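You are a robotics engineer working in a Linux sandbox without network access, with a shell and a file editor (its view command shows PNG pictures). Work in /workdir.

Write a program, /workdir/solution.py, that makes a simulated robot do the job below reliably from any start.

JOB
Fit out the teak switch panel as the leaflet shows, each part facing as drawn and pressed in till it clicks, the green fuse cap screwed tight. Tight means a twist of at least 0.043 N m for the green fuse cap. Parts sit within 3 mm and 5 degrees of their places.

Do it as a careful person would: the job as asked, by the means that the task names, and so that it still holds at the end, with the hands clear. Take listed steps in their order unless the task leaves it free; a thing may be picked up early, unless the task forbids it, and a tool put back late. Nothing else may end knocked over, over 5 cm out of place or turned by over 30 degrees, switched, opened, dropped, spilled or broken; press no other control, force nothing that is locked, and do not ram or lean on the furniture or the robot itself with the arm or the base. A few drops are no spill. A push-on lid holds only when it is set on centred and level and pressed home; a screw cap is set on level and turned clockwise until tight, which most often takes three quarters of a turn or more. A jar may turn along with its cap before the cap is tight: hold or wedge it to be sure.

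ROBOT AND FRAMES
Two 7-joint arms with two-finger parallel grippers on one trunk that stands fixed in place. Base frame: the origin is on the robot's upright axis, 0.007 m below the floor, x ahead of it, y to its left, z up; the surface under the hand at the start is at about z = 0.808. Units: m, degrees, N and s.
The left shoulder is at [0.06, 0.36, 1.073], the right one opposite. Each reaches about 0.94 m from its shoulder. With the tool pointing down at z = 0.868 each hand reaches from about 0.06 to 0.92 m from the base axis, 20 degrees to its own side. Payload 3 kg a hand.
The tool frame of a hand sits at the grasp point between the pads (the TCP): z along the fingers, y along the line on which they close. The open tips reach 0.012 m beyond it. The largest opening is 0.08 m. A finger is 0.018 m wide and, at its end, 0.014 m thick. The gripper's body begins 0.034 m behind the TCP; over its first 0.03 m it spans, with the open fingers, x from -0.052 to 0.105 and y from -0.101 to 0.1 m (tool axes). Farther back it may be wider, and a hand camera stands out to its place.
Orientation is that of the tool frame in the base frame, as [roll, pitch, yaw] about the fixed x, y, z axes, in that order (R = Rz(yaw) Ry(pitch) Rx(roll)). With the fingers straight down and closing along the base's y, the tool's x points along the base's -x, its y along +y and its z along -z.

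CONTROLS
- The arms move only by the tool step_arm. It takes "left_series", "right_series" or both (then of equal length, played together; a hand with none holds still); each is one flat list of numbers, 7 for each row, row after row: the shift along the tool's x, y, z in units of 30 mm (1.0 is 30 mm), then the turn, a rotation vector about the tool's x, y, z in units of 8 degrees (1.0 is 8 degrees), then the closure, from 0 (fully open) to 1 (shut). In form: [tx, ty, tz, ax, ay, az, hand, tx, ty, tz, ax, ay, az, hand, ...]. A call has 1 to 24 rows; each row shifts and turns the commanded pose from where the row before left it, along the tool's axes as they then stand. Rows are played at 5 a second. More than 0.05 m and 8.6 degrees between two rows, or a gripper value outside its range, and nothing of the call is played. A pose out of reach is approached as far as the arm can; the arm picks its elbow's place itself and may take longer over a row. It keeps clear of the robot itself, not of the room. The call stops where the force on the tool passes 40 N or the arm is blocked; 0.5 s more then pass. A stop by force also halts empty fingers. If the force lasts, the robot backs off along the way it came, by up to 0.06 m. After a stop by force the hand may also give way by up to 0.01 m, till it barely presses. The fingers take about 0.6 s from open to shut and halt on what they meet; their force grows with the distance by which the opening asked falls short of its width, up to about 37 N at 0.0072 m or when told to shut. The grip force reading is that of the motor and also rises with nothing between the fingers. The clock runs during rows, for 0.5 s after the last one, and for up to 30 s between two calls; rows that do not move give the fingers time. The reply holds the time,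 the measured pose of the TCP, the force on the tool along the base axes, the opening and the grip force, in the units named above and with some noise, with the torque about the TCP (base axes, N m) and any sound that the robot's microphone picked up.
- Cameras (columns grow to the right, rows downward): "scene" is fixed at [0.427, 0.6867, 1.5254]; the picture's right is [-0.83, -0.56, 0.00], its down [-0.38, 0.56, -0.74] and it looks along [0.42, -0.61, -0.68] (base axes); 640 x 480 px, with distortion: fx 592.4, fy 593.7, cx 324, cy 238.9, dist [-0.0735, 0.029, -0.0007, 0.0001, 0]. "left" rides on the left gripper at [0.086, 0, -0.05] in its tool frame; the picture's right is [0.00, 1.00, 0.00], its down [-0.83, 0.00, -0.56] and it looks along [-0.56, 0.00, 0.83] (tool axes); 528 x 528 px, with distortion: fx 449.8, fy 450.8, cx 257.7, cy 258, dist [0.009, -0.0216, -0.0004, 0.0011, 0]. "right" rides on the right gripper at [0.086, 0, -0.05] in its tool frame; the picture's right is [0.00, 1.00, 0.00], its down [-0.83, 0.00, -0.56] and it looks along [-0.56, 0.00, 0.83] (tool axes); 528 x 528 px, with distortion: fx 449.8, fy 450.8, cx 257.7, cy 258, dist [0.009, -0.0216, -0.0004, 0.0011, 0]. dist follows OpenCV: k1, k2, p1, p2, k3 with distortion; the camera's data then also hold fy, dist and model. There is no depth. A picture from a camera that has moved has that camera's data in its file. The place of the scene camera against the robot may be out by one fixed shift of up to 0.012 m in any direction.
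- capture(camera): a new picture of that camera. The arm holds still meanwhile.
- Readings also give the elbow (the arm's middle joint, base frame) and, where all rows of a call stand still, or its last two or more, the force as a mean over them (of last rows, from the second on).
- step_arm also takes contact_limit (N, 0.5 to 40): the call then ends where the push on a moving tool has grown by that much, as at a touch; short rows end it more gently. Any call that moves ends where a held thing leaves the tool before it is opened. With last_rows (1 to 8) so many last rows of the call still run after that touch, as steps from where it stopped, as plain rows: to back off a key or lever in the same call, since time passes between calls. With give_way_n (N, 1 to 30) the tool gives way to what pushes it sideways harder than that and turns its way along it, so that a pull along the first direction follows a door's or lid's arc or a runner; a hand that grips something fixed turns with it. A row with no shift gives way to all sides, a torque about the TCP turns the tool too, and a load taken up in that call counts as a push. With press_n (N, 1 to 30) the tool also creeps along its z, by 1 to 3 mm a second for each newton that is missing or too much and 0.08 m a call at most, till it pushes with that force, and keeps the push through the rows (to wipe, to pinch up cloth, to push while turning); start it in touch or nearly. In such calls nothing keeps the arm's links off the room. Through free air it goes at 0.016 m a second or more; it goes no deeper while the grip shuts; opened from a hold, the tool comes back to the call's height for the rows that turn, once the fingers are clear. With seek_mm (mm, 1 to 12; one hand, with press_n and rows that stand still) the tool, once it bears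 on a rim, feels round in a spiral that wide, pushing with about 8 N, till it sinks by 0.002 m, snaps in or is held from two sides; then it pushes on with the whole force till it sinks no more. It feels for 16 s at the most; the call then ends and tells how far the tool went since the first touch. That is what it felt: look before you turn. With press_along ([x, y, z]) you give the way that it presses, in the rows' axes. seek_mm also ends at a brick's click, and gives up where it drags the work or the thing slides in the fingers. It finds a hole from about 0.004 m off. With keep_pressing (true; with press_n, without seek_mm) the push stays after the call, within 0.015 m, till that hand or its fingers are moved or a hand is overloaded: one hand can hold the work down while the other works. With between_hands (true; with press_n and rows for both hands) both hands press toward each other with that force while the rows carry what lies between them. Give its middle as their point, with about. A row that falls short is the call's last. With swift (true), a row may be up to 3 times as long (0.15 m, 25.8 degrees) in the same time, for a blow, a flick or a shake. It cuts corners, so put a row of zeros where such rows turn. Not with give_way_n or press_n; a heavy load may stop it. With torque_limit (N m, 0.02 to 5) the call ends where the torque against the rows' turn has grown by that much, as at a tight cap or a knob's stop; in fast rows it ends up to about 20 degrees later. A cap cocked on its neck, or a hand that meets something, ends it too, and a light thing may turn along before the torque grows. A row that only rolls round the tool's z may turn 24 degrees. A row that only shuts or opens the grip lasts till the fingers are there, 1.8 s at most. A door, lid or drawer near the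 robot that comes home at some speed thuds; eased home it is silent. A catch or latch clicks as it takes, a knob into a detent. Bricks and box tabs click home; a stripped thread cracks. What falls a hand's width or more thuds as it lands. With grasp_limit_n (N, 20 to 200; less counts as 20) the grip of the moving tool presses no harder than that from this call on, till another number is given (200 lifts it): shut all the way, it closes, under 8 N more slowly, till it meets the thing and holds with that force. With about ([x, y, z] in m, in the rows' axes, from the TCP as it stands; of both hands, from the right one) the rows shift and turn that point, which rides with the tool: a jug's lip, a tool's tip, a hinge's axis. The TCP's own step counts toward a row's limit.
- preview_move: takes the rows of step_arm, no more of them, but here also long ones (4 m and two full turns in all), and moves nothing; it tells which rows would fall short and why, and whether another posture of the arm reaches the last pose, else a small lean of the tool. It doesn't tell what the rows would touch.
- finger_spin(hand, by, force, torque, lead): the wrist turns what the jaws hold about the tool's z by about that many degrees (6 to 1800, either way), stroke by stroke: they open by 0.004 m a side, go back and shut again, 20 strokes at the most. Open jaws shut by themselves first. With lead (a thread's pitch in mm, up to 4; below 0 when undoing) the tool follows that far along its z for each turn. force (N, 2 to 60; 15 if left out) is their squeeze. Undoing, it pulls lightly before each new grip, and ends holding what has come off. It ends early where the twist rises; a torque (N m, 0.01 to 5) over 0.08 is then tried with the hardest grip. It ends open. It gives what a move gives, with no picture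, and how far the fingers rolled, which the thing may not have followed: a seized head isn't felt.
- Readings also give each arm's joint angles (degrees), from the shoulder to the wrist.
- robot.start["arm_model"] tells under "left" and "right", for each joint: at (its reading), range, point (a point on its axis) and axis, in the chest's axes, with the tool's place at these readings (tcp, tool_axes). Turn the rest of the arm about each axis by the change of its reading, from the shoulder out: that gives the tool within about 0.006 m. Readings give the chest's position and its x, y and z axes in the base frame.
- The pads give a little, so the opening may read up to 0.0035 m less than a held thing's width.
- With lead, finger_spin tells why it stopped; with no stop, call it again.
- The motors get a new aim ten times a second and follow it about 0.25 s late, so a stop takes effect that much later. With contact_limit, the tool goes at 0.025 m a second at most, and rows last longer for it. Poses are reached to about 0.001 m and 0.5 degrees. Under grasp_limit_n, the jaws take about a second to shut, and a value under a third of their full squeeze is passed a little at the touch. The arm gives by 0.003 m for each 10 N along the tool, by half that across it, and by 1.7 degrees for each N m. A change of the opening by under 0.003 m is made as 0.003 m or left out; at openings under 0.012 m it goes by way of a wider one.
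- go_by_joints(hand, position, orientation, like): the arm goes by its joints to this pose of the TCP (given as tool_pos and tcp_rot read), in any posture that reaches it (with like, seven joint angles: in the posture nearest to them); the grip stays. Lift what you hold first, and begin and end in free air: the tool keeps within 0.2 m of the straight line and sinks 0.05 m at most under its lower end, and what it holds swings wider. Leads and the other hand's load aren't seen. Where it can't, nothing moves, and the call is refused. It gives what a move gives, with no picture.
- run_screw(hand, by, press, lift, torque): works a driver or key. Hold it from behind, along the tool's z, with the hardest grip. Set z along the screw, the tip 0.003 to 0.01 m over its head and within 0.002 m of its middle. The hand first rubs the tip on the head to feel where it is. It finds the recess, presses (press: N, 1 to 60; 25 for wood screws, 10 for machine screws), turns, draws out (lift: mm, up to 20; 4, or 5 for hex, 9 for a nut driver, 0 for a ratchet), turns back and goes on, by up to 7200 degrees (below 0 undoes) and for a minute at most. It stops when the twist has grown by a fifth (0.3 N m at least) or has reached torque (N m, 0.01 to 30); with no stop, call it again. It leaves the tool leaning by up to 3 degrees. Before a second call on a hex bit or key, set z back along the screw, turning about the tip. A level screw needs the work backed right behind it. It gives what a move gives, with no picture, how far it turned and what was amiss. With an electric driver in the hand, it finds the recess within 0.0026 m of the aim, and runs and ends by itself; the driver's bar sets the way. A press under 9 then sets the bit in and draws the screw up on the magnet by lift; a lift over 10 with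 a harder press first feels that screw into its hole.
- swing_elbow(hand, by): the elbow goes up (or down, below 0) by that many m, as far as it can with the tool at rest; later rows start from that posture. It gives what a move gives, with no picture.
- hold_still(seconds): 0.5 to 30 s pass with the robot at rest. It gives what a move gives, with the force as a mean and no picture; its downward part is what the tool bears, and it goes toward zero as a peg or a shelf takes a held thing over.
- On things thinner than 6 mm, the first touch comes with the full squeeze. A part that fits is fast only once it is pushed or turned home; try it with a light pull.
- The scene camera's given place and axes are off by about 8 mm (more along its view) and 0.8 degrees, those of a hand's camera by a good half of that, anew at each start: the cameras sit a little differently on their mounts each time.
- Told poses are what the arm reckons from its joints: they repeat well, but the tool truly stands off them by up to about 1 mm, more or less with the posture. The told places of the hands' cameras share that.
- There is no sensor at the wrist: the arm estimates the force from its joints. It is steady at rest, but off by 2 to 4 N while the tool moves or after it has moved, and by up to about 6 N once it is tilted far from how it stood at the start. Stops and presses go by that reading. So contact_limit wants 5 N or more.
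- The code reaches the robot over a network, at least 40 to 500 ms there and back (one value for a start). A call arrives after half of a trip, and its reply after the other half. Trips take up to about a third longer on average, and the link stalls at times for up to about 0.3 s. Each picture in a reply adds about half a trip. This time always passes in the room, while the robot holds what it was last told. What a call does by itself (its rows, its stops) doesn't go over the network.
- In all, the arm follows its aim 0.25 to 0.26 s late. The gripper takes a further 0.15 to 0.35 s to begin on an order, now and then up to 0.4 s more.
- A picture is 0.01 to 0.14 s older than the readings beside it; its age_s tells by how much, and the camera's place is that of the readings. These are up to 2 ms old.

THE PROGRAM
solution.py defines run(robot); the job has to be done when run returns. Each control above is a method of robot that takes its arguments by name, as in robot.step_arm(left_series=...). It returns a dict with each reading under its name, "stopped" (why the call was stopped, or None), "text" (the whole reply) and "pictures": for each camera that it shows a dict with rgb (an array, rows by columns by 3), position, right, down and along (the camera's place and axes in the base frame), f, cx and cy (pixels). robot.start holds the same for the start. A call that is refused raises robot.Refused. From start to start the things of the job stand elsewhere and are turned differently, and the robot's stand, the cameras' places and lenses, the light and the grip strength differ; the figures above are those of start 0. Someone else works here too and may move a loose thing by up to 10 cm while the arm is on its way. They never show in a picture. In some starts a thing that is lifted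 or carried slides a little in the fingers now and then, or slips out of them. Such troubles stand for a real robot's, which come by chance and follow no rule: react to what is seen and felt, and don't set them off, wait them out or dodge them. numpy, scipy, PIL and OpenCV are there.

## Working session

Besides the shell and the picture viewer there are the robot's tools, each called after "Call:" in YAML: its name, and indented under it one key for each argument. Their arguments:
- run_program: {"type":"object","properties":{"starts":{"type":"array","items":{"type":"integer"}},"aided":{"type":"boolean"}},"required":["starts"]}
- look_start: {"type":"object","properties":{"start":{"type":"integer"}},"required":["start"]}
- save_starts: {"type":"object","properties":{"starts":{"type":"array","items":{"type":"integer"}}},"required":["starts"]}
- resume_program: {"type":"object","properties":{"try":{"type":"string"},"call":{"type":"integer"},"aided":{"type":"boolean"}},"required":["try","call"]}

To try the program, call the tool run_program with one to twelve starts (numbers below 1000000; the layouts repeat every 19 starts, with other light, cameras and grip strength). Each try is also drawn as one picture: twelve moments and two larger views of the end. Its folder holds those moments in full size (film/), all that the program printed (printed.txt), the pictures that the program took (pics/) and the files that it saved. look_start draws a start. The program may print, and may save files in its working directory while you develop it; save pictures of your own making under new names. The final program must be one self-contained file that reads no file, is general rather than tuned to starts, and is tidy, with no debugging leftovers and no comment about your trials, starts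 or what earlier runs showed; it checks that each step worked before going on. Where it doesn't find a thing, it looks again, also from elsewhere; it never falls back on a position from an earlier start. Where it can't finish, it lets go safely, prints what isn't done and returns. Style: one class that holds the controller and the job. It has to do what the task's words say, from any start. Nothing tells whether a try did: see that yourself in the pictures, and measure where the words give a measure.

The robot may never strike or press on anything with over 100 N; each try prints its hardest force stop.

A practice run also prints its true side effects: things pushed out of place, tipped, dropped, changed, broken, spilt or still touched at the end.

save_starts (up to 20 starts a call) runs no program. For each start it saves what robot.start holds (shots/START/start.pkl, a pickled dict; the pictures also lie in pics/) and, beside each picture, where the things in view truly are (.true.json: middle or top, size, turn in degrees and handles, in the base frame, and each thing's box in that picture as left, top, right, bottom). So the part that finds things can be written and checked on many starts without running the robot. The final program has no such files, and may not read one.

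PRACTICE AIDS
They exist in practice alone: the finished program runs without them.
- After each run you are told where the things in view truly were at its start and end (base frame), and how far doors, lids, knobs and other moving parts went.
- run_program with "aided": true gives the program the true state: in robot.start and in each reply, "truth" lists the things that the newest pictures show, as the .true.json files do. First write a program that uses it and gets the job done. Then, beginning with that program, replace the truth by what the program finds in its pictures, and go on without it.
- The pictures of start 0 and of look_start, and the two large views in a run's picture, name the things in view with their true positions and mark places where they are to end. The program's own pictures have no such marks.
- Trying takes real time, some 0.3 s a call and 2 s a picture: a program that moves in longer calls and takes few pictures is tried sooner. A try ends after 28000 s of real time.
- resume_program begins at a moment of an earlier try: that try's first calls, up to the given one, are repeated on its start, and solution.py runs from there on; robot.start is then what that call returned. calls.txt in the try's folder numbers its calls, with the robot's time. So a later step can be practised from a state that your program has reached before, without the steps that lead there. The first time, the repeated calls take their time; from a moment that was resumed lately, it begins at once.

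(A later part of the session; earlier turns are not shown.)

Call:
run_program:
  starts: [11,12,13,14,15,16,18]
  aided: true

```text
start 11: the program ran to its end; ended at 2187 s after 1201 calls; force stops 1, the hardest at 40 N; side effects: none; picture: runs/024_start11/film.png
truly, at the start (base frame, m): pilot lamp module middle [0.826, -0.238, 0.811], turned 169.0 degrees; fuse holder module middle [0.688, -0.215, 0.817], turned -52.0 degrees; white switch module middle [0.666, 0.294, 0.811], turned -14.0 degrees; white switch module middle [0.622, 0.158, 0.811], turned -176.0 degrees; white switch module middle [0.732, 0.26, 0.811], turned 89.0 degrees; white switch module middle [0.822, 0.293, 0.811], turned -100.0 degrees; fan regulator module middle [0.752, 0.173, 0.822], turned 176.0 degrees; red main switch module middle [0.754, -0.244, 0.819], turned 86.0 degrees; grey blank module middle [0.687, 0.161, 0.811], turned 82.0 degrees; white switch module middle [0.65, -0.297, 0.811], turned -12.0 degrees; socket module middle [0.743, -0.314, 0.817], turned -101.0 degrees; white switch module middle [0.895, -0.379, 0.811], turned -93.0 degrees; blue bell push module middle [0.653, 0.227, 0.811], turned -146.0 degrees; blue cover frame middle [0.91, 0.208, 0.806], turned -1.0 degrees; blue cover frame middle [0.898, -0.312, 0.806], turned -1.0 degrees; green fuse cap middle [0.832, -0.366, 0.81], turned 30.0 degrees
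truly, at the end (base frame, m): pilot lamp module middle [0.789, 0.03, 0.842], turned -91.0 degrees; fuse holder module middle [0.788, 0.007, 0.841], turned 89.0 degrees; white switch module middle [0.702, -0.038, 0.843], turned -91.0 degrees; white switch module middle [0.787, -0.062, 0.843], turned -91.0 degrees; white switch module middle [0.786, -0.085, 0.843], turned -92.0 degrees; white switch module middle [0.787, -0.039, 0.843], turned -91.0 degrees; fan regulator module middle [0.786, -0.12, 0.846], turned -91.0 degrees; red main switch module middle [0.703, 0.02, 0.843], turned -91.0 degrees; grey blank module middle [0.703, -0.015, 0.841], turned 89.0 degrees; white switch module middle [0.787, -0.016, 0.843], turned -90.0 degrees; socket module middle [0.701, -0.072, 0.841], turned -91.0 degrees; white switch module middle [0.701, -0.107, 0.844], turned -91.0 degrees; blue bell push module middle [0.701, -0.13, 0.843], turned 89.0 degrees; blue cover frame middle [0.702, -0.049, 0.852], turned -91.0 degrees; blue cover frame middle [0.787, -0.051, 0.852], turned 89.0 degrees; green fuse cap middle [0.832, -0.366, 0.81], turned 30.0 degrees
!! review #143 the fuse holder is no longer where it was
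!! pick #230 the right arm does not get to where it has to look
!! bring #883 no socket guard can be taken hold of
!! bring #926 no socket guard can be taken hold of
!! bring #971 no socket guard can be taken hold of
!! bring #1015 no socket guard can be taken hold of
!! bring #1061 no socket guard can be taken hold of
!! bring #1105 no socket guard can be taken hold of
!! bring #1151 no socket guard can be taken hold of
!! bring #1195 no socket guard can be taken hold of
!! fill #1195 the socket guard could not be fitted
Stopping: the socket guard could not be fitted.
Not fitted: socket guard, knob, fuse cap.
fitted 15 calls 1201 cpu 413

start 12: the program ran to its end; ended at 1584 s after 857 calls; force stops 0; side effects: none; picture: runs/024_start12/film.png
truly, at the start (base frame, m): pilot lamp module middle [0.601, -0.366, 0.813], turned -58.0 degrees; fuse holder module middle [0.781, -0.246, 0.813], turned 78.0 degrees; white switch module middle [0.614, 0.144, 0.813], turned -10.0 degrees; white switch module middle [0.662, 0.271, 0.813], turned 120.0 degrees; white switch module middle [0.785, 0.097, 0.813], turned 96.0 degrees; white switch module middle [0.732, 0.251, 0.821], turned -125.0 degrees; fan regulator module middle [0.683, 0.111, 0.824], turned 148.0 degrees; red main switch module middle [0.683, -0.228, 0.821], turned -93.0 degrees; grey blank module middle [0.74, 0.201, 0.819], turned -92.0 degrees; white switch module middle [0.613, -0.252, 0.821], turned -117.0 degrees; socket module middle [0.869, -0.417, 0.819], turned -166.0 degrees; white switch module middle [0.703, -0.332, 0.813], turned 52.0 degrees; blue bell push module middle [0.65, 0.209, 0.821], turned -82.0 degrees; blue cover frame middle [0.906, 0.203, 0.808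], turned 0.0 degrees; blue cover frame middle [0.857, -0.334, 0.808], turned -5.0 degrees; green fuse cap middle [0.829, -0.32, 0.812], turned -34.0 degrees
truly, at the end (base frame, m): pilot lamp module middle [0.768, 0.016, 0.845], turned 86.0 degrees; fuse holder module middle [0.767, -0.007, 0.844], turned -94.0 degrees; white switch module middle [0.761, -0.076, 0.846], turned -94.0 degrees; white switch module middle [0.679, -0.046, 0.846], turned -95.0 degrees; white switch module middle [0.673, -0.115, 0.845], turned -94.0 degrees; white switch module middle [0.763, -0.053, 0.845], turned -94.0 degrees; fan regulator module middle [0.757, -0.133, 0.848], turned -94.0 degrees; red main switch module middle [0.683, 0.011, 0.845], turned -94.0 degrees; grey blank module middle [0.68, -0.023, 0.843], turned -95.0 degrees; white switch module middle [0.765, -0.03, 0.845], turned -94.0 degrees; socket module middle [0.676, -0.081, 0.843], turned -94.0 degrees; white switch module middle [0.76, -0.098, 0.846], turned -94.0 degrees; blue bell push module middle [0.672, -0.138, 0.845], turned -94.0 degrees; blue cover frame middle [0.677, -0.058, 0.854], turned -94.0 degrees; blue cover frame middle [0.762, -0.064, 0.854], turned 86.0 degrees; green fuse cap middle [0.766, -0.007, 0.864], turned -162.0 degrees
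All parts have clicked home and the fuse cap is tight.
fitted 18 calls 857 cpu 214

start 13: the program ran to its end; ended at 2374 s after 1026 calls; force stops 1, the hardest at 40 N; side effects: none; picture: runs/024_start13/film.png
truly, at the start (base frame, m): pilot lamp module middle [0.669, -0.265, 0.812], turned 63.0 degrees; fuse holder module middle [0.888, -0.471, 0.812], turned -54.0 degrees; white switch module middle [0.656, 0.058, 0.82], turned -97.0 degrees; white switch module middle [0.718, 0.21, 0.812], turned -130.0 degrees; white switch module middle [0.65, 0.144, 0.812], turned 59.0 degrees; white switch module middle [0.924, 0.218, 0.812], turned 116.0 degrees; fan regulator module middle [0.735, 0.113, 0.823], turned -104.0 degrees; red main switch module middle [0.783, -0.285, 0.82], turned -19.0 degrees; grey blank module middle [0.828, 0.231, 0.812], turned -148.0 degrees; white switch module middle [0.573, -0.301, 0.812], turned 173.0 degrees; socket module middle [0.699, -0.353, 0.818], turned -106.0 degrees; white switch module middle [0.622, -0.407, 0.812], turned 16.0 degrees; blue bell push module middle [0.801, 0.061, 0.812], turned 122.0 degrees; blue cover frame middle [0.891, 0.146, 0.807], turned -6.0 degrees; blue cover frame middle [0.849, -0.378, 0.807], turned -6.0 degrees; green fuse cap middle [0.769, -0.377, 0.811], turned -23.0 degrees
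truly, at the end (base frame, m): pilot lamp module middle [0.768, -0.028, 0.843], turned -96.0 degrees; fuse holder module middle [0.766, -0.051, 0.842], turned -96.0 degrees; white switch module middle [0.763, -0.074, 0.845], turned -96.0 degrees; white switch module middle [0.758, -0.12, 0.845], turned -96.0 degrees; white switch module middle [0.76, -0.097, 0.844], turned -97.0 degrees; white switch module middle [0.668, -0.156, 0.844], turned -96.0 degrees; fan regulator module middle [0.752, -0.177, 0.847], turned -96.0 degrees; red main switch module middle [0.683, -0.03, 0.844], turned -96.0 degrees; grey blank module middle [0.679, -0.064, 0.843], turned -96.0 degrees; white switch module middle [0.755, -0.142, 0.845], turned -96.0 degrees; socket module middle [0.672, -0.122, 0.842], turned -96.0 degrees; white switch module middle [0.676, -0.087, 0.845], turned -96.0 degrees; blue bell push module middle [0.666, -0.179, 0.844], turned -96.0 degrees; blue cover frame middle [0.675, -0.099, 0.853], turned -96.0 degrees; blue cover frame middle [0.759, -0.108, 0.853], turned 83.0 degrees; green fuse cap middle [0.766, -0.051, 0.863], turned 133.0 degrees
!! review #324 the switch is no longer where it was
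!! carry #564 the switch does not go to its place in this grip
All parts have clicked home and the fuse cap is tight.
fitted 18 calls 1026 cpu 389

start 14: the program ran to its end; ended at 2878 s after 1442 calls; force stops 1, the hardest at 54 N; side effects: none; picture: runs/024_start14/film.png
truly, at the start (base frame, m): pilot lamp module middle [0.656, -0.242, 0.819], turned 172.0 degrees; fuse holder module middle [0.588, -0.376, 0.819], turned -149.0 degrees; white switch module middle [0.653, 0.208, 0.819], turned -112.0 degrees; white switch module middle [0.839, 0.281, 0.819], turned -125.0 degrees; white switch module middle [0.745, 0.229, 0.819], turned 150.0 degrees; white switch module middle [0.679, 0.29, 0.819], turned 135.0 degrees; fan regulator module middle [0.723, 0.162, 0.83], turned -97.0 degrees; red main switch module middle [0.711, -0.237, 0.827], turned -96.0 degrees; grey blank module middle [0.954, 0.27, 0.819], turned -8.0 degrees; white switch module middle [0.594, -0.262, 0.819], turned 132.0 degrees; socket module middle [0.705, -0.322, 0.825], turned -89.0 degrees; white switch module middle [0.82, -0.425, 0.819], turned 85.0 degrees; blue bell push module middle [0.768, 0.31, 0.819], turned -2.0 degrees; blue cover frame middle [0.9, 0.192, 0.814], turned -5.0 degrees; blue cover frame middle [0.859, -0.327, 0.814], turned -5.0 degrees; green fuse cap middle [0.793, -0.219, 0.818], turned 64.0 degrees
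truly, at the end (base frame, m): pilot lamp module middle [0.768, 0.02, 0.85], turned 85.0 degrees; fuse holder module middle [0.766, -0.003, 0.849], turned -95.0 degrees; white switch module middle [0.763, -0.049, 0.852], turned -95.0 degrees; white switch module middle [0.759, -0.095, 0.852], turned -94.0 degrees; white switch module middle [0.678, -0.042, 0.851], turned -95.0 degrees; white switch module middle [0.761, -0.072, 0.852], turned -95.0 degrees; fan regulator module middle [0.756, -0.129, 0.854], turned -95.0 degrees; red main switch module middle [0.682, 0.015, 0.851], turned -95.0 degrees; grey blank module middle [0.68, -0.019, 0.85], turned 85.0 degrees; white switch module middle [0.765, -0.026, 0.851], turned -95.0 degrees; socket module middle [0.675, -0.076, 0.849], turned -95.0 degrees; white switch module middle [0.672, -0.111, 0.852], turned -95.0 degrees; blue bell push module middle [0.671, -0.134, 0.851], turned 86.0 degrees; blue cover frame middle [0.677, -0.054, 0.86], turned 86.0 degrees; blue cover frame middle [0.762, -0.06, 0.86], turned 85.0 degrees; green fuse cap middle [0.767, -0.008, 0.878], turned 21.0 degrees
!! pick #163 the right arm was stopped: stopped in row 6 (right hand): the force on
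!! pick #941 the fingers met something over the fuse cap
!! pick #995 the fingers met something over the fuse cap
!! screw #1083 the fuse cap did not screw down tight
!! bring #1170 no fuse cap is in sight
!! bring #1260 no fuse cap is in sight
!! bring #1347 no fuse cap can be taken hold of
!! bring #1392 no fuse cap can be taken hold of
!! bring #1436 no fuse cap can be taken hold of
!! fill #1436 the fuse cap could not be fitted
Stopping: the fuse cap could not be fitted.
Not fitted: fuse cap.
fitted 17 calls 1442 cpu 435

start 15: the program ran to its end; ended at 1268 s after 554 calls; force stops 1, the hardest at 51 N; side effects: none; picture: runs/024_start15/film.png
truly, at the start (base frame, m): pilot lamp module middle [0.613, -0.18, 0.803], turned -70.0 degrees; fuse holder module middle [0.921, -0.357, 0.803], turned -50.0 degrees; white switch module middle [0.689, 0.186, 0.811], turned -119.0 degrees; white switch module middle [0.601, 0.227, 0.803], turned 49.0 degrees; white switch module middle [0.932, 0.314, 0.803], turned 47.0 degrees; white switch module middle [0.783, 0.325, 0.803], turned -160.0 degrees; fan regulator module middle [0.762, 0.167, 0.814], turned -15.0 degrees; red main switch module middle [0.762, -0.198, 0.811], turned -52.0 degrees; grey blank module middle [0.855, 0.333, 0.803], turned -4.0 degrees; white switch module middle [0.624, -0.278, 0.803], turned -130.0 degrees; socket module middle [0.696, -0.28, 0.809], turned -82.0 degrees; white switch module middle [0.57, -0.354, 0.803], turned -163.0 degrees; blue bell push module middle [0.713, 0.269, 0.803], turned 28.0 degrees; blue cover frame middle [0.88, 0.239, 0.798], turned -2.0 degrees; blue cover frame middle [0.864, -0.281, 0.798], turned -2.0 degrees;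 green fuse cap middle [0.807, -0.366, 0.802], turned -27.0 degrees
truly, at the end (base frame, m): pilot lamp module middle [0.755, 0.061, 0.834], turned -92.0 degrees; white switch module middle [0.689, 0.186, 0.811], turned -119.0 degrees; white switch module middle [0.601, 0.227, 0.803], turned 49.0 degrees; white switch module middle [0.783, 0.325, 0.803], turned -160.0 degrees; fan regulator module middle [0.762, 0.167, 0.814], turned -15.0 degrees; red main switch module middle [0.762, -0.198, 0.811], turned -52.0 degrees; grey blank module middle [0.855, 0.333, 0.803], turned -4.0 degrees; white switch module middle [0.624, -0.278, 0.803], turned -130.0 degrees; socket module middle [0.696, -0.28, 0.809], turned -82.0 degrees; white switch module middle [0.57, -0.354, 0.803], turned -163.0 degrees; blue bell push module middle [0.713, 0.269, 0.803], turned 28.0 degrees; blue cover frame middle [0.88, 0.239, 0.798], turned -2.0 degrees; blue cover frame middle [0.864, -0.281, 0.798], turned -2.0 degrees; green fuse cap middle [0.807, -0.366, 0.802], turned -27.0 degrees; black regulator knob middle [0.654, 0.331, 0.801], turned -21.0 degrees; yellow socket guard middle [0.631, -0.365, 0.805], turned 106.0 degrees
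!! pick #151 the fingers missed the fuse holder
!! pick #204 the fingers missed the fuse holder
!! pick #301 the fingers missed the fuse holder
!! bring #348 no fuse holder can be taken hold of
!! bring #393 no fuse holder can be taken hold of
!! bring #438 no fuse holder can be taken hold of
!! bring #483 no fuse holder can be taken hold of
!! carry #537 the fuse holder does not go to its place in this grip
!! fill #537 the fuse holder could not be fitted
Stopping: the fuse holder could not be fitted.
Not fitted: fuse holder, switch, switch, switch, switch, regulator, main switch, blank, switch, socket, switch, bell push, cover frame, cover frame, socket guard, knob, fuse cap.
fitted 1 calls 554 cpu 390

start 16: the program ran to its end; ended at 2111 s after 982 calls; force stops 0; side effects: none; picture: runs/024_start16/film.png
truly, at the start (base frame, m): pilot lamp module middle [0.848, -0.354, 0.81], turned -22.0 degrees; fuse holder module middle [0.665, -0.292, 0.816], turned -116.0 degrees; white switch module middle [0.913, 0.33, 0.81], turned 54.0 degrees; white switch module middle [0.817, 0.337, 0.81], turned 72.0 degrees; white switch module middle [0.622, 0.306, 0.81], turned 110.0 degrees; white switch module middle [0.752, 0.176, 0.817], turned -111.0 degrees; fan regulator module middle [0.638, 0.164, 0.82], turned -128.0 degrees; red main switch module middle [0.744, -0.19, 0.817], turned -100.0 degrees; grey blank module middle [0.712, 0.242, 0.81], turned 113.0 degrees; white switch module middle [0.584, -0.361, 0.808], turned -178.0 degrees; socket module middle [0.633, -0.219, 0.816], turned -88.0 degrees; white switch module middle [0.649, -0.359, 0.817], turned -90.0 degrees; blue bell push module middle [0.643, 0.24, 0.81],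 turned -20.0 degrees; blue cover frame middle [0.88, 0.24, 0.804], turned -1.0 degrees; blue cover frame middle [0.873, -0.279, 0.804], turned -1.0 degrees; green fuse cap middle [0.904, -0.348, 0.808], turned 128.0 degrees
truly, at the end (base frame, m): pilot lamp module middle [0.761, 0.059, 0.841], turned -88.0 degrees; fuse holder module middle [0.762, 0.036, 0.841], turned 92.0 degrees; white switch module middle [0.68, -0.081, 0.842], turned -88.0 degrees; white switch module middle [0.764, -0.056, 0.842], turned -88.0 degrees; white switch module middle [0.764, -0.033, 0.842], turned -89.0 degrees; white switch module middle [0.763, -0.01, 0.841], turned -88.0 degrees; fan regulator module middle [0.766, -0.09, 0.845], turned -89.0 degrees; red main switch module middle [0.676, 0.045, 0.842], turned -88.0 degrees; grey blank module middle [0.678, 0.011, 0.84], turned -88.0 degrees; white switch module middle [0.678, -0.012, 0.842], turned -88.0 degrees; socket module middle [0.679, -0.047, 0.84], turned -88.0 degrees; white switch module middle [0.762, 0.013, 0.842], turned -88.0 degrees; blue bell push module middle [0.681, -0.104, 0.841], turned -88.0 degrees; blue cover frame middle [0.678, -0.024, 0.85], turned 92.0 degrees; blue cover frame middle [0.763, -0.021, 0.85], turned 92.0 degrees; green fuse cap middle [0.761, 0.037, 0.861], turned -52.0 degrees
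!! review #426 the blank is no longer where it was
All parts have clicked home and the fuse cap is tight.
fitted 18 calls 982 cpu 307

start 18: the program ran to its end; ended at 1857 s after 962 calls; force stops 0; side effects: none; picture: runs/024_start18/film.png
truly, at the start (base frame, m): pilot lamp module middle [0.668, -0.167, 0.818], turned -96.0 degrees; fuse holder module middle [0.666, -0.291, 0.817], turned -92.0 degrees; white switch module middle [0.753, 0.265, 0.812], turned 73.0 degrees; white switch module middle [0.654, 0.218, 0.812], turned 64.0 degrees; white switch module middle [0.675, 0.362, 0.812], turned 177.0 degrees; white switch module middle [0.725, 0.172, 0.812], turned 140.0 degrees; fan regulator module middle [0.821, 0.168, 0.822], turned 2.0 degrees; red main switch module middle [0.772, -0.174, 0.819], turned -110.0 degrees; grey blank module middle [0.894, 0.355, 0.812], turned 74.0 degrees; white switch module middle [0.689, -0.233, 0.812], turned -158.0 degrees; socket module middle [0.754, -0.258, 0.817], turned -94.0 degrees; white switch module middle [0.627, -0.233, 0.812], turned 61.0 degrees; blue bell push module middle [0.629, 0.291, 0.812], turned -165.0 degrees; blue cover frame middle [0.908, 0.278, 0.806], turned 0.0 degrees; blue cover frame middle [0.898, -0.26, 0.806], turned -1.0 degrees; green fuse cap middle [0.906, -0.323, 0.81], turned -95.0 degrees
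truly, at the end (base frame, m): pilot lamp module middle [0.784, 0.081, 0.843], turned -91.0 degrees; fuse holder module middle [0.783, 0.058, 0.842], turned -91.0 degrees; white switch module middle [0.782, -0.034, 0.843], turned -91.0 degrees; white switch module middle [0.783, 0.012, 0.843], turned -91.0 degrees; white switch module middle [0.782, -0.011, 0.844], turned -91.0 degrees; fan regulator module middle [0.782, -0.068, 0.846], turned -91.0 degrees; red main switch module middle [0.698, 0.07, 0.843], turned -90.0 degrees; grey blank module middle [0.698, 0.036, 0.842], turned 89.0 degrees; white switch module middle [0.698, 0.013, 0.844], turned -91.0 degrees; socket module middle [0.697, -0.022, 0.841], turned -91.0 degrees; white switch module middle [0.782, 0.035, 0.843], turned -91.0 degrees; blue cover frame middle [0.697, 0.001, 0.852], turned -91.0 degrees; blue cover frame middle [0.782, 0.001, 0.852], turned 89.0 degrees; green fuse cap middle [0.783, 0.058, 0.862], turned -127.0 degrees; black regulator knob middle [0.782, -0.068, 0.866], turned -108.0 degrees; scorched batten holder middle [0.545, -0.587, 0.917], turned -1.0 degrees
All parts have clicked home and the fuse cap is tight.
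fitted 18 calls 962 cpu 277
```

```bash
cd /workdir && wc -l src/*.py && ls runs | tail -30
```

```text
   91 src/a_geometry.py
  240 src/b_shapes.py
  200 src/c_vision.py
  220 src/c_vision2.py
  228 src/d_arm.py
  214 src/e_control.py
  279 src/f_looking.py
   96 src/g_planning.py
  301 src/h_job.py
 1869 total
015_start7
015_start8
016_start12
016_start3
016_start7
016_start8
017_start8
018_start7
018_start8
019_start7
020_start1
020_start8
021_start1
021_start17
021_start3
021_start8
022_start10
022_start2
022_start4
022_start5
022_start6
022_start9
023_start2
024_start11
024_start12
024_start13
024_start14
024_start15
024_start16
024_start18
```

```bash
cd /workdir && cat src/a_geometry.py src/b_shapes.py src/c_vision.py
```

```text
"""Fits out the teak switch panel as its leaflet shows."""
import functools
import itertools
from collections import Counter
from types import SimpleNamespace as Record

import cv2
import numpy as np
from scipy.ndimage import maximum_filter
from scipy.optimize import least_squares, linear_sum_assignment
from scipy.spatial import ConvexHull
from scipy.spatial.transform import Rotation

MM = 0.001
UNITS = np.r_[np.full(3, MM), np.full(3, np.radians(1))]


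# Rigid motions, as 4 x 4 matrices.

def shift(x=0.0, y=0.0, z=0.0):
    T = np.eye(4)
    T[:3, 3] = x, y, z
    return T


def turn(axis, degrees):
    i, j = {"x": (1, 2), "y": (2, 0), "z": (0, 1)}[axis]
    c, s = np.cos(np.radians(degrees)), np.sin(np.radians(degrees))
    T = np.eye(4)
    T[i, i], T[i, j], T[j, i], T[j, j] = c, -s, s, c
    return T


def lean(degrees, toward):
    """The turn that swings a downward tool's tip toward a compass direction."""
    return turn("z", toward) @ turn("y", -degrees) @ turn("z", -toward)


def rigid(R, p):
    T = shift(*p)
    T[:3, :3] = R
    return T


def nudge(v):
    """The motion given by a shift v[:3] and a rotation vector v[3:]."""
    return rigid(cv2.Rodrigues(np.array(v[3:], float))[0], v[:3])


def inverse(T):
    return rigid(T[:3, :3].T, -T[:3, :3].T @ T[:3, 3])


def apply(T, points):
    return np.asarray(points) @ T[:3, :3].T + T[:3, 3]


def apply_each(poses, points):
    return points @ poses[:, :3, :3].transpose(0, 2, 1) + poses[:, None, :3, 3]


def rotvec(R):
    return Rotation.from_matrix(R).as_rotvec()


def angle(A, B):
    cosine = (np.sum(A[:3, :3] * B[:3, :3]) - 1) / 2
    return np.degrees(np.arccos(np.clip(cosine, -1, 1)))


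def distance(A, B):
    return np.linalg.norm(A[:3, 3] - B[:3, 3])


def heading(v):
    return np.degrees(np.arctan2(v[1], v[0]))


def unit(v):
    return v / (np.linalg.norm(v, axis=-1, keepdims=True) + 1e-12)


def across(v, axis):
    """The direction of what is left of v at right angles to an axis."""
    return unit(v - (v * axis).sum(-1, keepdims=True) * axis)


def between(a, b):
    return np.degrees(np.arccos(np.clip((a * b).sum(-1), -1, 1)))


# Shapes, drawn in millimetres. A part's z points out of the panel and its x to the far side;
# its origin lies on the face that bears on the seat.

def rectangle(length, width, x=0.0, y=0.0):
    return np.array([[-1, -1], [1, -1], [1, 1], [-1, 1]]) * [length / 2, width / 2] + [x, y]


def circle(diameter, x=0.0, y=0.0):
    a = np.radians(spread(0, 360, 15 if diameter > 10 else 30))
    return np.c_[np.cos(a), np.sin(a)] * diameter / 2 + [x, y]


def lifted(outline, z):
    """An outline at a height, which may be a function of x."""
    return np.c_[outline, z(outline[:, 0]) if callable(z) else np.full(len(outline), z)] * MM


def prism(paint, outline, bottom, top):
    low, high = lifted(outline, bottom), lifted(outline, top)
    sides = [np.array([low[i - 1], low[i], high[i], high[i - 1]]) for i in range(len(low))]
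    return Record(paint=paint, faces=[high, low[::-1]] + sides)


def decal(paint, outline, z):
    return Record(paint=paint, faces=[lifted(outline, z)])


def plane_of(face):
    normal = unit(np.cross(face[1] - face[0], face[2] - face[1]) / MM ** 2)
    return np.r_[normal, -normal @ face[0]]


def depth(planes, points):
    """How far points lie outside a convex solid; below zero inside."""
    return (points @ planes[:, :3].T + planes[:, 3]).max(-1)


def border_of(face):
    outward = unit(np.cross(np.roll(face, -1, 0) - face, plane_of(face)[:3]))
    return np.c_[outward, -(outward * face).sum(1)]


def spread(low, high, step):
    count = max(1, round((high - low) / step))
    return low + (np.arange(count) + 0.5) * (high - low) / count


def dots_on(face, step):
    u = unit(face[1] - face[0])
    axes = np.array([u, np.cross(plane_of(face)[:3], u)])
    flat = (face - face[0]) @ axes.T
    ranges = [spread(low, high, step) for low, high in zip(flat.min(0), flat.max(0))]
    dots = np.array(list(itertools.product(*ranges))) @ axes + face[0]
    return dots[depth(border_of(face), dots) < 0]


def shape(*pieces, step=1.5):
    """Convex pieces and decals, sampled along their edges and over their faces."""
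    solids = [p for p in pieces if len(p.faces) > 1]
    hulls = [np.array([plane_of(face) for face in p.faces]) for p in solids]
    edges, dots = [], []
    for number, piece in enumerate(pieces):
        sides = {}
        for face in piece.faces:
            normal = plane_of(face)[:3]
            for a, b in zip(face, np.roll(face, -1, 0)):
                sides.setdefault(frozenset((tuple(a), tuple(b))), [a, b]).append(normal)
            on_face = dots_on(face, step * MM * (2.5 if len(piece.faces) > 1 else 1))
            for (cover,) in (p.faces for p in pieces[number + 1:] if len(p.faces) == 1):
                apart = np.abs(depth(plane_of(cover)[None], on_face)) > 0.3 * MM
                on_face = on_face[apart | (depth(border_of(cover), on_face) > MM)]
            dots += [np.r_[dot, normal, number] for dot in on_face]
        for a, b, *normals in sides.values():
            for t in spread(0, 1, step * MM / np.linalg.norm(b - a)):
                edges.append(np.r_[a + t * (b - a), unit(b - a), normals[0], normals[-1], number])
    edges, dots = np.array(edges), np.array(dots)
    for hull in hulls:
        edges = edges[depth(hull, edges[:, :3]) > -0.05 * MM]
        dots = dots[depth(hull, dots[:, :3] + 0.1 * MM * dots[:, 3:6]) > 0]
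    corners = np.vstack([face for p in solids for face in p.faces[:2]])
    paints = np.array([list(PAINTS).index(p.paint) for p in pieces])
    low, high = corners.min(0), corners.max(0)
    return Record(
        hulls=hulls, corners=corners, low=low, high=high, middle=(low + high) / 2,
        radius=np.linalg.norm(high - low) / 2,
        edge=edges[:, :3], edge_way=edges[:, 3:6], edge_faces=edges[:, 6:12].reshape(-1, 2, 3),
        edge_paint=paints[edges[:, 12].astype(int)],
        dot=dots[:, :3], dot_normal=dots[:, 3:6], dot_paint=paints[dots[:, 6].astype(int)],
        dot_area=(2.5 * step) ** 2)


def module(paint, width, *details):
    return shape(prism("body", rectangle(38, width - 4), -22, 0),
                 prism(paint, rectangle(45, width), 0, 11), *details)


def rocker(x):
    return 12.7 + x * 1.5 / 19


def dial_dot(number):
    a = np.radians(100 - 50 * number)
    return decal("hole", circle(1.6 + 0.6 * number, 18 * np.cos(a), 18 * np.sin(a)), 11)


# Lightness, redness and blueness of an upward face, as logarithms against the cream of the table
# cloth, and then the spread of each.
PAINTS = {
    "white": (0.21, -0.04, 0.045, 0.11, 0.025, 0.04),
    "silver": (0.0, -0.05, 0.07, 0.11, 0.025, 0.04),
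    "grey": (-0.22, -0.05, 0.065, 0.13, 0.025, 0.045),
    "body": (-0.62, -0.05, 0.07, 0.16, 0.025, 0.05),
    "black": (-1.05, -0.035, 0.035, 0.19, 0.035, 0.07),
    "steel": (-0.5, -0.03, -0.02, 0.3, 0.04, 0.06),
    "hole": (-1.3, 0.0, -0.03, 0.7, 0.1, 0.12),
    "bore": (-2.2, 0.0, -0.03, 0.25, 0.1, 0.12),
    "red": (-0.7, 0.95, -0.12, 0.22, 0.2, 0.1),
    "orange": (-0.55, 0.55, -0.8, 0.25, 0.15, 0.35),
    "yellow": (-0.45, 0.14, -1.15, 0.25, 0.04, 0.3),
    "green": (-0.83, -0.63, -0.48, 0.2, 0.17, 0.16),
    "sky": (-0.35, -0.43, 0.3, 0.15, 0.08, 0.06),
    "blue": (-0.55, -0.4, 0.52, 0.17, 0.12, 0.09),
    "beech": (-0.42, 0.18, -0.38, 0.22, 0.04, 0.09),
    "teak": (-0.9, 0.25, -0.25, 0.3, 0.08, 0.12),
}
PAINT_TONES = np.array(list(PAINTS.values()))
SIDE_SHADE = np.array([-0.6, 0.07, -0.1, 0.13, 0.05, 0.04])
HAND_SHADOW = np.array([-1.0, 0.08, -0.3])

SHAPES = {
    "pilot lamp": module("white", 22, prism("orange", rectangle(28, 14), 11, 13)),
    "fuse holder": module("black", 22, decal("hole", circle(7.8), 11)),
    "switch": module("white", 22, prism("white", rectangle(38, 19), 10, rocker),
                     decal("red", rectangle(5, 14, 14.5), rocker)),
    "blank": module("grey", 22),
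    "bell push": module("blue", 22, prism("white", circle(15), 11, 14)),
    "regulator": module("silver", 45, prism("steel", circle(5), 11, 20), *map(dial_dot, range(5))),
    "main switch": module("red", 45, prism("red", rectangle(38, 42), 10, rocker),
                          decal("white", rectangle(5, 36.5, 14.5), rocker)),
    "socket": module("white", 45, decal("hole", circle(6.5, 12), 11),
                     decal("hole", circle(5, -5.5, 9.5), 11),
                     decal("hole", circle(5, -5.5, -9.5), 11)),
    "cover frame": shape(*(prism("sky", rectangle(6.8, 208, x), 0, 9.8) for x in (-26.6, 26.6)),
                         *(prism("sky", rectangle(46.4, 11.5, 0, y), 0, 9.8) for y in (-98.25, 98.25)),
                         step=3),
    "socket guard": shape(prism("yellow", rectangle(22, 32), 0, 2),
                          prism("yellow", rectangle(11.2, 21.2), 2, 15.2),
                          *(prism("yellow", circle(4.2, 0, y), -8, 0) for y in (-9.5, 9.5)), step=1),
    "knob": shape(prism("black", circle(26.3), 0.3, 15.7), decal("bore", circle(6)[::-1], 0.3), step=1),
    "fuse cap": shape(prism("green", circle(18.2), 0.2, 15.8), prism("steel", circle(5), -7.6, 0.2),
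                      step=0.8),
    "block": shape(prism("beech", rectangle(90, 40, 25), -13.7, 0), decal("hole", circle(7.3), 0),
                   decal("hole", circle(6, 40.5), 0), decal("hole", circle(6, 59.5), 0), step=2),
}
TURNS_ALIKE = {name: 2 for name in SHAPES} | {"knob": 24, "fuse cap": 24} | dict.fromkeys(
    ("switch", "regulator", "main switch", "socket", "block"), 1)

# The leaflet: the two rows from left to right, the far row first.
ROWS = {42.5: ["pilot lamp", "fuse holder", "switch", "switch", "switch", "switch", "regulator"],
        -42.5: ["main switch", "blank", "switch", "socket", "switch", "bell push"]}
WIDE = ("regulator", "main switch", "socket")
NARROW = ("pilot lamp", "fuse holder", "switch", "blank", "bell push")
ROUND = ("knob", "fuse cap")
PITCH = 23
PANEL_HEIGHT = 45.7 * MM


def slots():
    """Each module's name and the middle and width of its slot, in the leaflet's order."""
    for x, names in ROWS.items():
        y = 4 * PITCH
        for name in names:
            width = PITCH * (2 if name in WIDE else 1)
            yield name, x, y - width / 2, width - 4
            y -= width


def seats():
    """Where each part goes on the panel, in the leaflet's order.

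    A part meets the rim when it is entry over its seat, and may be let go from loose on.
    """
    places = {}
    for name, x, y, _ in slots():
        places[name] = shift(x * MM, y * MM)
        yield Record(name=name, place=places[name], entry=22 * MM, loose=14 * MM)
    for x in ROWS:
        yield Record(name="cover frame", place=shift(x * MM), entry=11 * MM, loose=2 * MM)
    for name, under, x, entry in (("socket guard", "socket", -5.5, 8), ("knob", "regulator", 0, 9),
                                  ("fuse cap", "fuse holder", 0, 8)):
        yield Record(name=name, place=places[under] @ shift(x * MM, 0, 11 * MM), entry=entry * MM, loose=MM)


BLOCK_HOLES = {"fuse cap": shift(), "socket guard": shift(50 * MM) @ turn("z", 90)}
PANEL = shape(prism("teak", rectangle(185, 250), -45.7, -0.6),
              decal("yellow", rectangle(10, 60, -83), -0.4),
              *(decal("body", rectangle(56, 204, x), 0) for x in ROWS),
              *(decal("hole", rectangle(38.8, width, x, y), 0) for _, x, y, width in slots()), step=3)
LEAFLET = shape(prism("white", rectangle(297, 420, 148.5), -1, 0), step=30)
LEAFLET_PLACE = shift(0.132, 0, 0.005) @ turn("y", -70)
TABLE_MIDDLE, TABLE_HALF = np.array([0.0637, 0]), np.array([0.21, 0.4])
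SEATS = list(seats())


@functools.cache
def assembly(count):
    """The panel with its first so many parts, as one shape."""
    if count == 0:
        return PANEL
    whole, seat = Record(**vars(assembly(count - 1))), SEATS[count - 1]
    whole.hulls = whole.hulls + [hull @ inverse(seat.place) for hull in SHAPES[seat.name].hulls]
    part, R = SHAPES[seat.name], seat.place[:3, :3]
    outside = part.edge[:, 2] >= 0
    added = {"edge": apply(seat.place, part.edge), "edge_way": part.edge_way @ R.T,
             "edge_faces": part.edge_faces @ R.T, "edge_paint": part.edge_paint}
    for key, values in added.items():
        setattr(whole, key, np.concatenate([getattr(whole, key), values[outside]]))
    return whole


@functools.cache
def rests(name):
    """The poses in which a part can rest on a level top, the upright one first."""
    form = SHAPES[name]
    planes = ConvexHull(form.corners - form.dot.mean(0)).equations
    downs, heights = planes[:, :3], -planes[:, 3]
    stable = downs[depth(planes, downs * heights[:, None]) < 1e-8]
    poses = []
    for down in stable[np.argsort(stable[:, 2])]:
        if all((pose @ alike)[2, :3] @ down > -0.99 for pose in poses for alike in symmetries(name)):
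            pose = turn("y", 180 - np.degrees(np.arccos(down[2]))) @ turn("z", -heading(down.round(6)))
            x, y, _ = apply(pose, form.middle)
            poses.append(shift(-x, -y, -apply(pose, form.corners)[:, 2].min()) @ pose)
    return poses[:1] if name in ("block", "cover frame") else poses


def symmetries(name):
    return np.array([turn("z", a) for a in range(0, 360, 360 // TURNS_ALIKE[name])])


# Pictures.

PATCH = 10
ASKEW = (4, 4, 4, 10, 10, 10)


def camera_pose(picture):
    u, _, v = np.linalg.svd(np.transpose([picture["right"], picture["down"], picture["along"]]))
    return rigid(u @ v, picture["position"])


def project(view, points):
    """The pixels of points, and whether they fall inside the picture."""
    p = (points - view.pose[:3, 3]) @ view.pose[:3, :3]
    z = np.maximum(p[..., 2], 0.01)
    x, y = np.clip(p[..., 0] / z, -1, 1), np.clip(p[..., 1] / z, -1, 1)
    k1, k2, p1, p2, k3 = view.dist
    r = x * x + y * y
    gain = 1 + r * (k1 + r * (k2 + r * k3))
    u = view.fx * (x * gain + 2 * p1 * x * y + p2 * (r + 2 * x * x)) + view.cx
    v = view.fy * (y * gain + 2 * p2 * x * y + p1 * (r + 2 * y * y)) + view.cy
    rows, columns = view.rgb.shape[:2]
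    inside = (z > 0.01) & (u > 2) & (u < columns - 3) & (v > 2) & (v < rows - 3)
    return np.stack([u, v], -1), inside


def sample(image, pixels):
    grid = pixels.reshape(-1, pixels.shape[-2], 2).astype(np.float32)
    values = cv2.remap(image, grid, None, cv2.INTER_LINEAR, borderMode=cv2.BORDER_REPLICATE)
    return values.reshape(pixels.shape[:-1] + image.shape[2:])


def hidden(points, eye, things):
    """Which points are covered, as seen from the eye, by any of the (shape, pose) pairs."""
    covered = np.zeros(len(points), bool)
    for form, pose in things:
        back = inverse(pose)
        p, e = apply(back, points), apply(back, eye)
        off = np.linalg.norm(np.cross(form.middle - e, unit(p - e)), axis=1)
        near = np.flatnonzero(off < form.radius)
        for planes in form.hulls if len(near) else ():
            start = p[near] @ planes[:, :3].T + planes[:, 3] + 0.25 * MM
            slope = (e - p[near]) @ planes[:, :3].T + 1e-12
            t = -start / slope
            covered[near] |= np.where(slope < 0, t, 0).max(1) < np.where(slope > 0, t, 1).min(1)
    return covered


def visible_edges(form, pose, view, others):
    """Edge points in sight: their colours, places and pixels, and the picture normals that point off the piece."""
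    eye = view.pose[:3, 3]
    sight = unit(apply(inverse(pose), eye) - form.edge)
    facing = np.einsum("nfk,nk->nf", form.edge_faces, sight) > 0
    fold = np.einsum("nk,nk->n", form.edge_faces[:, 0], form.edge_faces[:, 1])
    rounded = (fold > 0.8) & (fold < 0.999)
    points = apply(pose, form.edge)
    pixels, inside = project(view, points)
    index = np.flatnonzero(inside & facing.any(1) & ~(rounded & facing.all(1)))
    index = index[~hidden(points[index], eye, [(form, pose), *view.fingers, *others])]
    ahead = points[index] + 0.2 * MM * form.edge_way[index] @ pose[:3, :3].T
    way = unit(project(view, ahead)[0] - pixels[index]) * np.where(facing[index, :1], 1, -1)
    faces = form.edge_faces[index, 1 - facing[index, 0]] @ pose[:3, :3].T
    return shaded(form.edge_paint[index], faces), points[index], pixels[index], way @ [[0, 1], [-1, 0]]


def edge_candidates(view, pixels, normals, reach, paints):
    """Offsets and strengths of the colour steps along each normal."""
    offsets = np.arange(-reach - 3, reach + 4.0)
    line = pixels[:, None] + offsets[:, None] * normals[:, None]
    along = np.c_[normals[:, 1], -normals[:, 0]][:, None]
    colours = sum(sample(view.rgb, line + k * along) for k in (-1.5, 0, 1.5)) / 3
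    change = colours[:, 2:] - colours[:, :-2]
    change = np.linalg.norm(change - 0.4 * change.mean(-1, keepdims=True), axis=-1)
    before, here, after = change[:, 1:-3], change[:, 2:-2], change[:, 3:-1]
    peak = (here > before) & (here >= after)
    fine = 0.5 * (after - before) / np.where(peak, 2 * here - before - after + 1e-6, np.inf)
    contrast = here / (colours[:, 3:-3].mean(-1) + 40)
    strength = peak * contrast ** 2 / (contrast ** 2 + 0.07 ** 2)
    if view.tones is not None:
        inner = evidence(sample(view.tones, line[:, :-6]), paints[:, None], 1.7, view.close)
        strength *= 0.62 + 0.38 * inner
    return offsets[3:-3] + fine, strength


def fit(form, pose, views, freedom, others=(), axes=None, reaches=(4, 1.5), expected=None):
    """Pulls a shape's edges onto the pictures' edges.

    freedom holds how far the shape may lie from where it is expected, in mm along and in degrees
    about the given axes. The result tells the pose, the share of edge points that found an edge,
    how many were in sight, and how sharply each of the six directions was measured.
    """
    prior = np.diag(1 / np.maximum(freedom, 1e-3) ** 2)
    axes = shift(*apply(pose, form.middle)) if axes is None else axes
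    expected = pose if expected is None else expected
    result = Record(pose=pose, support=0.0, seen=0, sharpness=np.zeros((6, 6)))
    for reach in reaches:
        gone = departure(pose, expected, axes)
        lines = []
        for view in views:
            paints, points, pixels, normals = visible_edges(form, pose, view, others)
            if len(points) < 8:
                continue
            moves = [np.broadcast_to(a, points.shape) for a in axes[:3, :3].T]
            moves += [np.cross(a, points - axes[:3, 3]) for a in axes[:3, :3].T]
            moved = project(view, points + np.array(moves) * UNITS[:, None, None] / 10)[0]
            slopes = 10 * ((moved - pixels) * normals).sum(-1).T
            scale = MM * view.fx / np.linalg.norm(points.mean(0) - view.pose[:3, 3])
            span, blur = max(reach * scale, 2.5), max(0.27 * scale, 0.8)
            found = edge_candidates(view, pixels, normals, int(span + 2), paints)
            lines.append((slopes, span, blur, *found))
        if not lines:
            break
        step = np.zeros(6)
        for share in np.linspace(1, 0, 8):
            sharpness, pull, support = np.zeros((6, 6)), np.zeros(6), []
            for slopes, span, blur, offsets, strength in lines:
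                width = blur * (span / 2 / blur) ** share
                nearness = np.exp(-0.5 * ((offsets - (slopes @ step)[:, None]) / width) ** 2)
                weight = strength * nearness
                support.append(weight.max(1))
                weight /= (weight.sum(1, keepdims=True) + 0.25) * 6 * width ** 2
                sharpness += slopes.T @ (slopes * weight.sum(1)[:, None])
                pull += slopes.T @ (weight * offsets).sum(1)
            step = np.linalg.solve(sharpness + prior, pull - prior @ gone)
        pose = axes @ nudge(step * UNITS) @ inverse(axes) @ pose
        support = np.concatenate(support)
        result = Record(pose=pose, support=support.mean(), seen=len(support), sharpness=sharpness)
    return result


def traced(form, pose, view):
    """How much of a shape's edge is in sight, and how much of that is found; edges that coincide count once."""
    paints, _, pixels, normals = visible_edges(form, pose, view, ())
    if len(pixels) == 0:
        return 0, 0
    offsets, strength = edge_candidates(view, pixels, normals, 4, paints)
    apart = pixels[:, None] - pixels
    alike = np.exp(-(apart * normals).sum(-1) ** 2 / 6 - (apart ** 2).sum(-1) / 100)
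    share = 1 / alike.sum(1)
    return share.sum(), share @ (strength * np.exp(-offsets ** 2 / 5)).max(1)


def ground_grid(frame, x_range, y_range, step):
    """Points that cover a rectangle of a frame's xy plane."""
    x, y = np.meshgrid(np.arange(*x_range, step), np.arange(*y_range, step), indexing="ij")
    return apply(frame, np.stack([x, y, 0 * x], -1))


def stamp(points, weights, step):
    """A correlation kernel that holds weights at the given xy offsets."""
    cells = np.round(points[:, :2] / step).astype(int)
    half = np.abs(cells).max(0)
    kernel = np.zeros(2 * half + 1, np.float32)
    np.add.at(kernel, tuple((cells + half).T), weights)
    return kernel


def spot_panel(view, heights, yaws):
    """Searches a picture for two grey rims set in teak, and fits the panel there."""
    up = PANEL.dot_normal[:, 2] > 0.9
    teak, rim = (up & (PANEL.dot_paint == list(PAINTS).index(p)) for p in ("teak", "body"))
    weights = teak / teak.sum() - rim / rim.sum()
    redness = np.clip(np.log((view.rgb[..., 0] + 8) / (view.rgb[..., 1] + 8)), 0, 0.4) - 0.2
    guesses = []
    for z in heights:
        grid = ground_grid(shift(z=z), (0.35, 1.1), (-0.5, 0.5), 3 * MM)
        pixels, inside = project(view, grid)
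        plan = cv2.blur(sample(redness, pixels) * inside, (2, 2))
        for yaw in yaws:
            kernel = stamp(apply(turn("z", yaw), PANEL.dot), weights, 3 * MM)
            score = cv2.filter2D(plan, -1, kernel, borderType=cv2.BORDER_CONSTANT)
            best = np.unravel_index(score.argmax(), score.shape)
            guesses.append((score[best], shift(*grid[best]) @ turn("z", yaw)))
    guesses.sort(key=lambda guess: -guess[0])
    fits = [fit(PANEL, pose, [view], [15, 15, 15, 1.5, 1.5, 4], axes=pose, reaches=(6, 4, 2, 1.2))
            for _, pose in guesses[:4]]
    return max(fits, key=lambda found: found.support)


def departure(pose, expected, axes):
    """How far a pose lies from the expected one, in mm along and degrees about the axes."""
    gone = inverse(axes) @ pose @ inverse(expected) @ axes
    return np.r_[gone[:3, 3], rotvec(gone[:3, :3])] / UNITS


def adjust_mount(mount, told, panel, sightings):
    """The camera mount and panel pose on which the sightings of the panel agree best."""
    def poses(v):
        return mount @ nudge(v[:6] * UNITS), panel @ nudge(v[6:] * UNITS)

    def misfit(v):
        camera, pose = poses(v)
        rows = [departure(camera, told, told) / [5, 5, 5, 0.5, 0.5, 0.5], np.degrees(pose[2, :2]) / 0.03]
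        for tool, seen, weight in sightings:
            rows.append(weight @ departure(tool @ camera @ seen, pose, pose))
        return np.concatenate(rows)

    return poses(least_squares(misfit, np.zeros(12), loss="soft_l1", f_scale=2, diff_step=1e-4).x)
```

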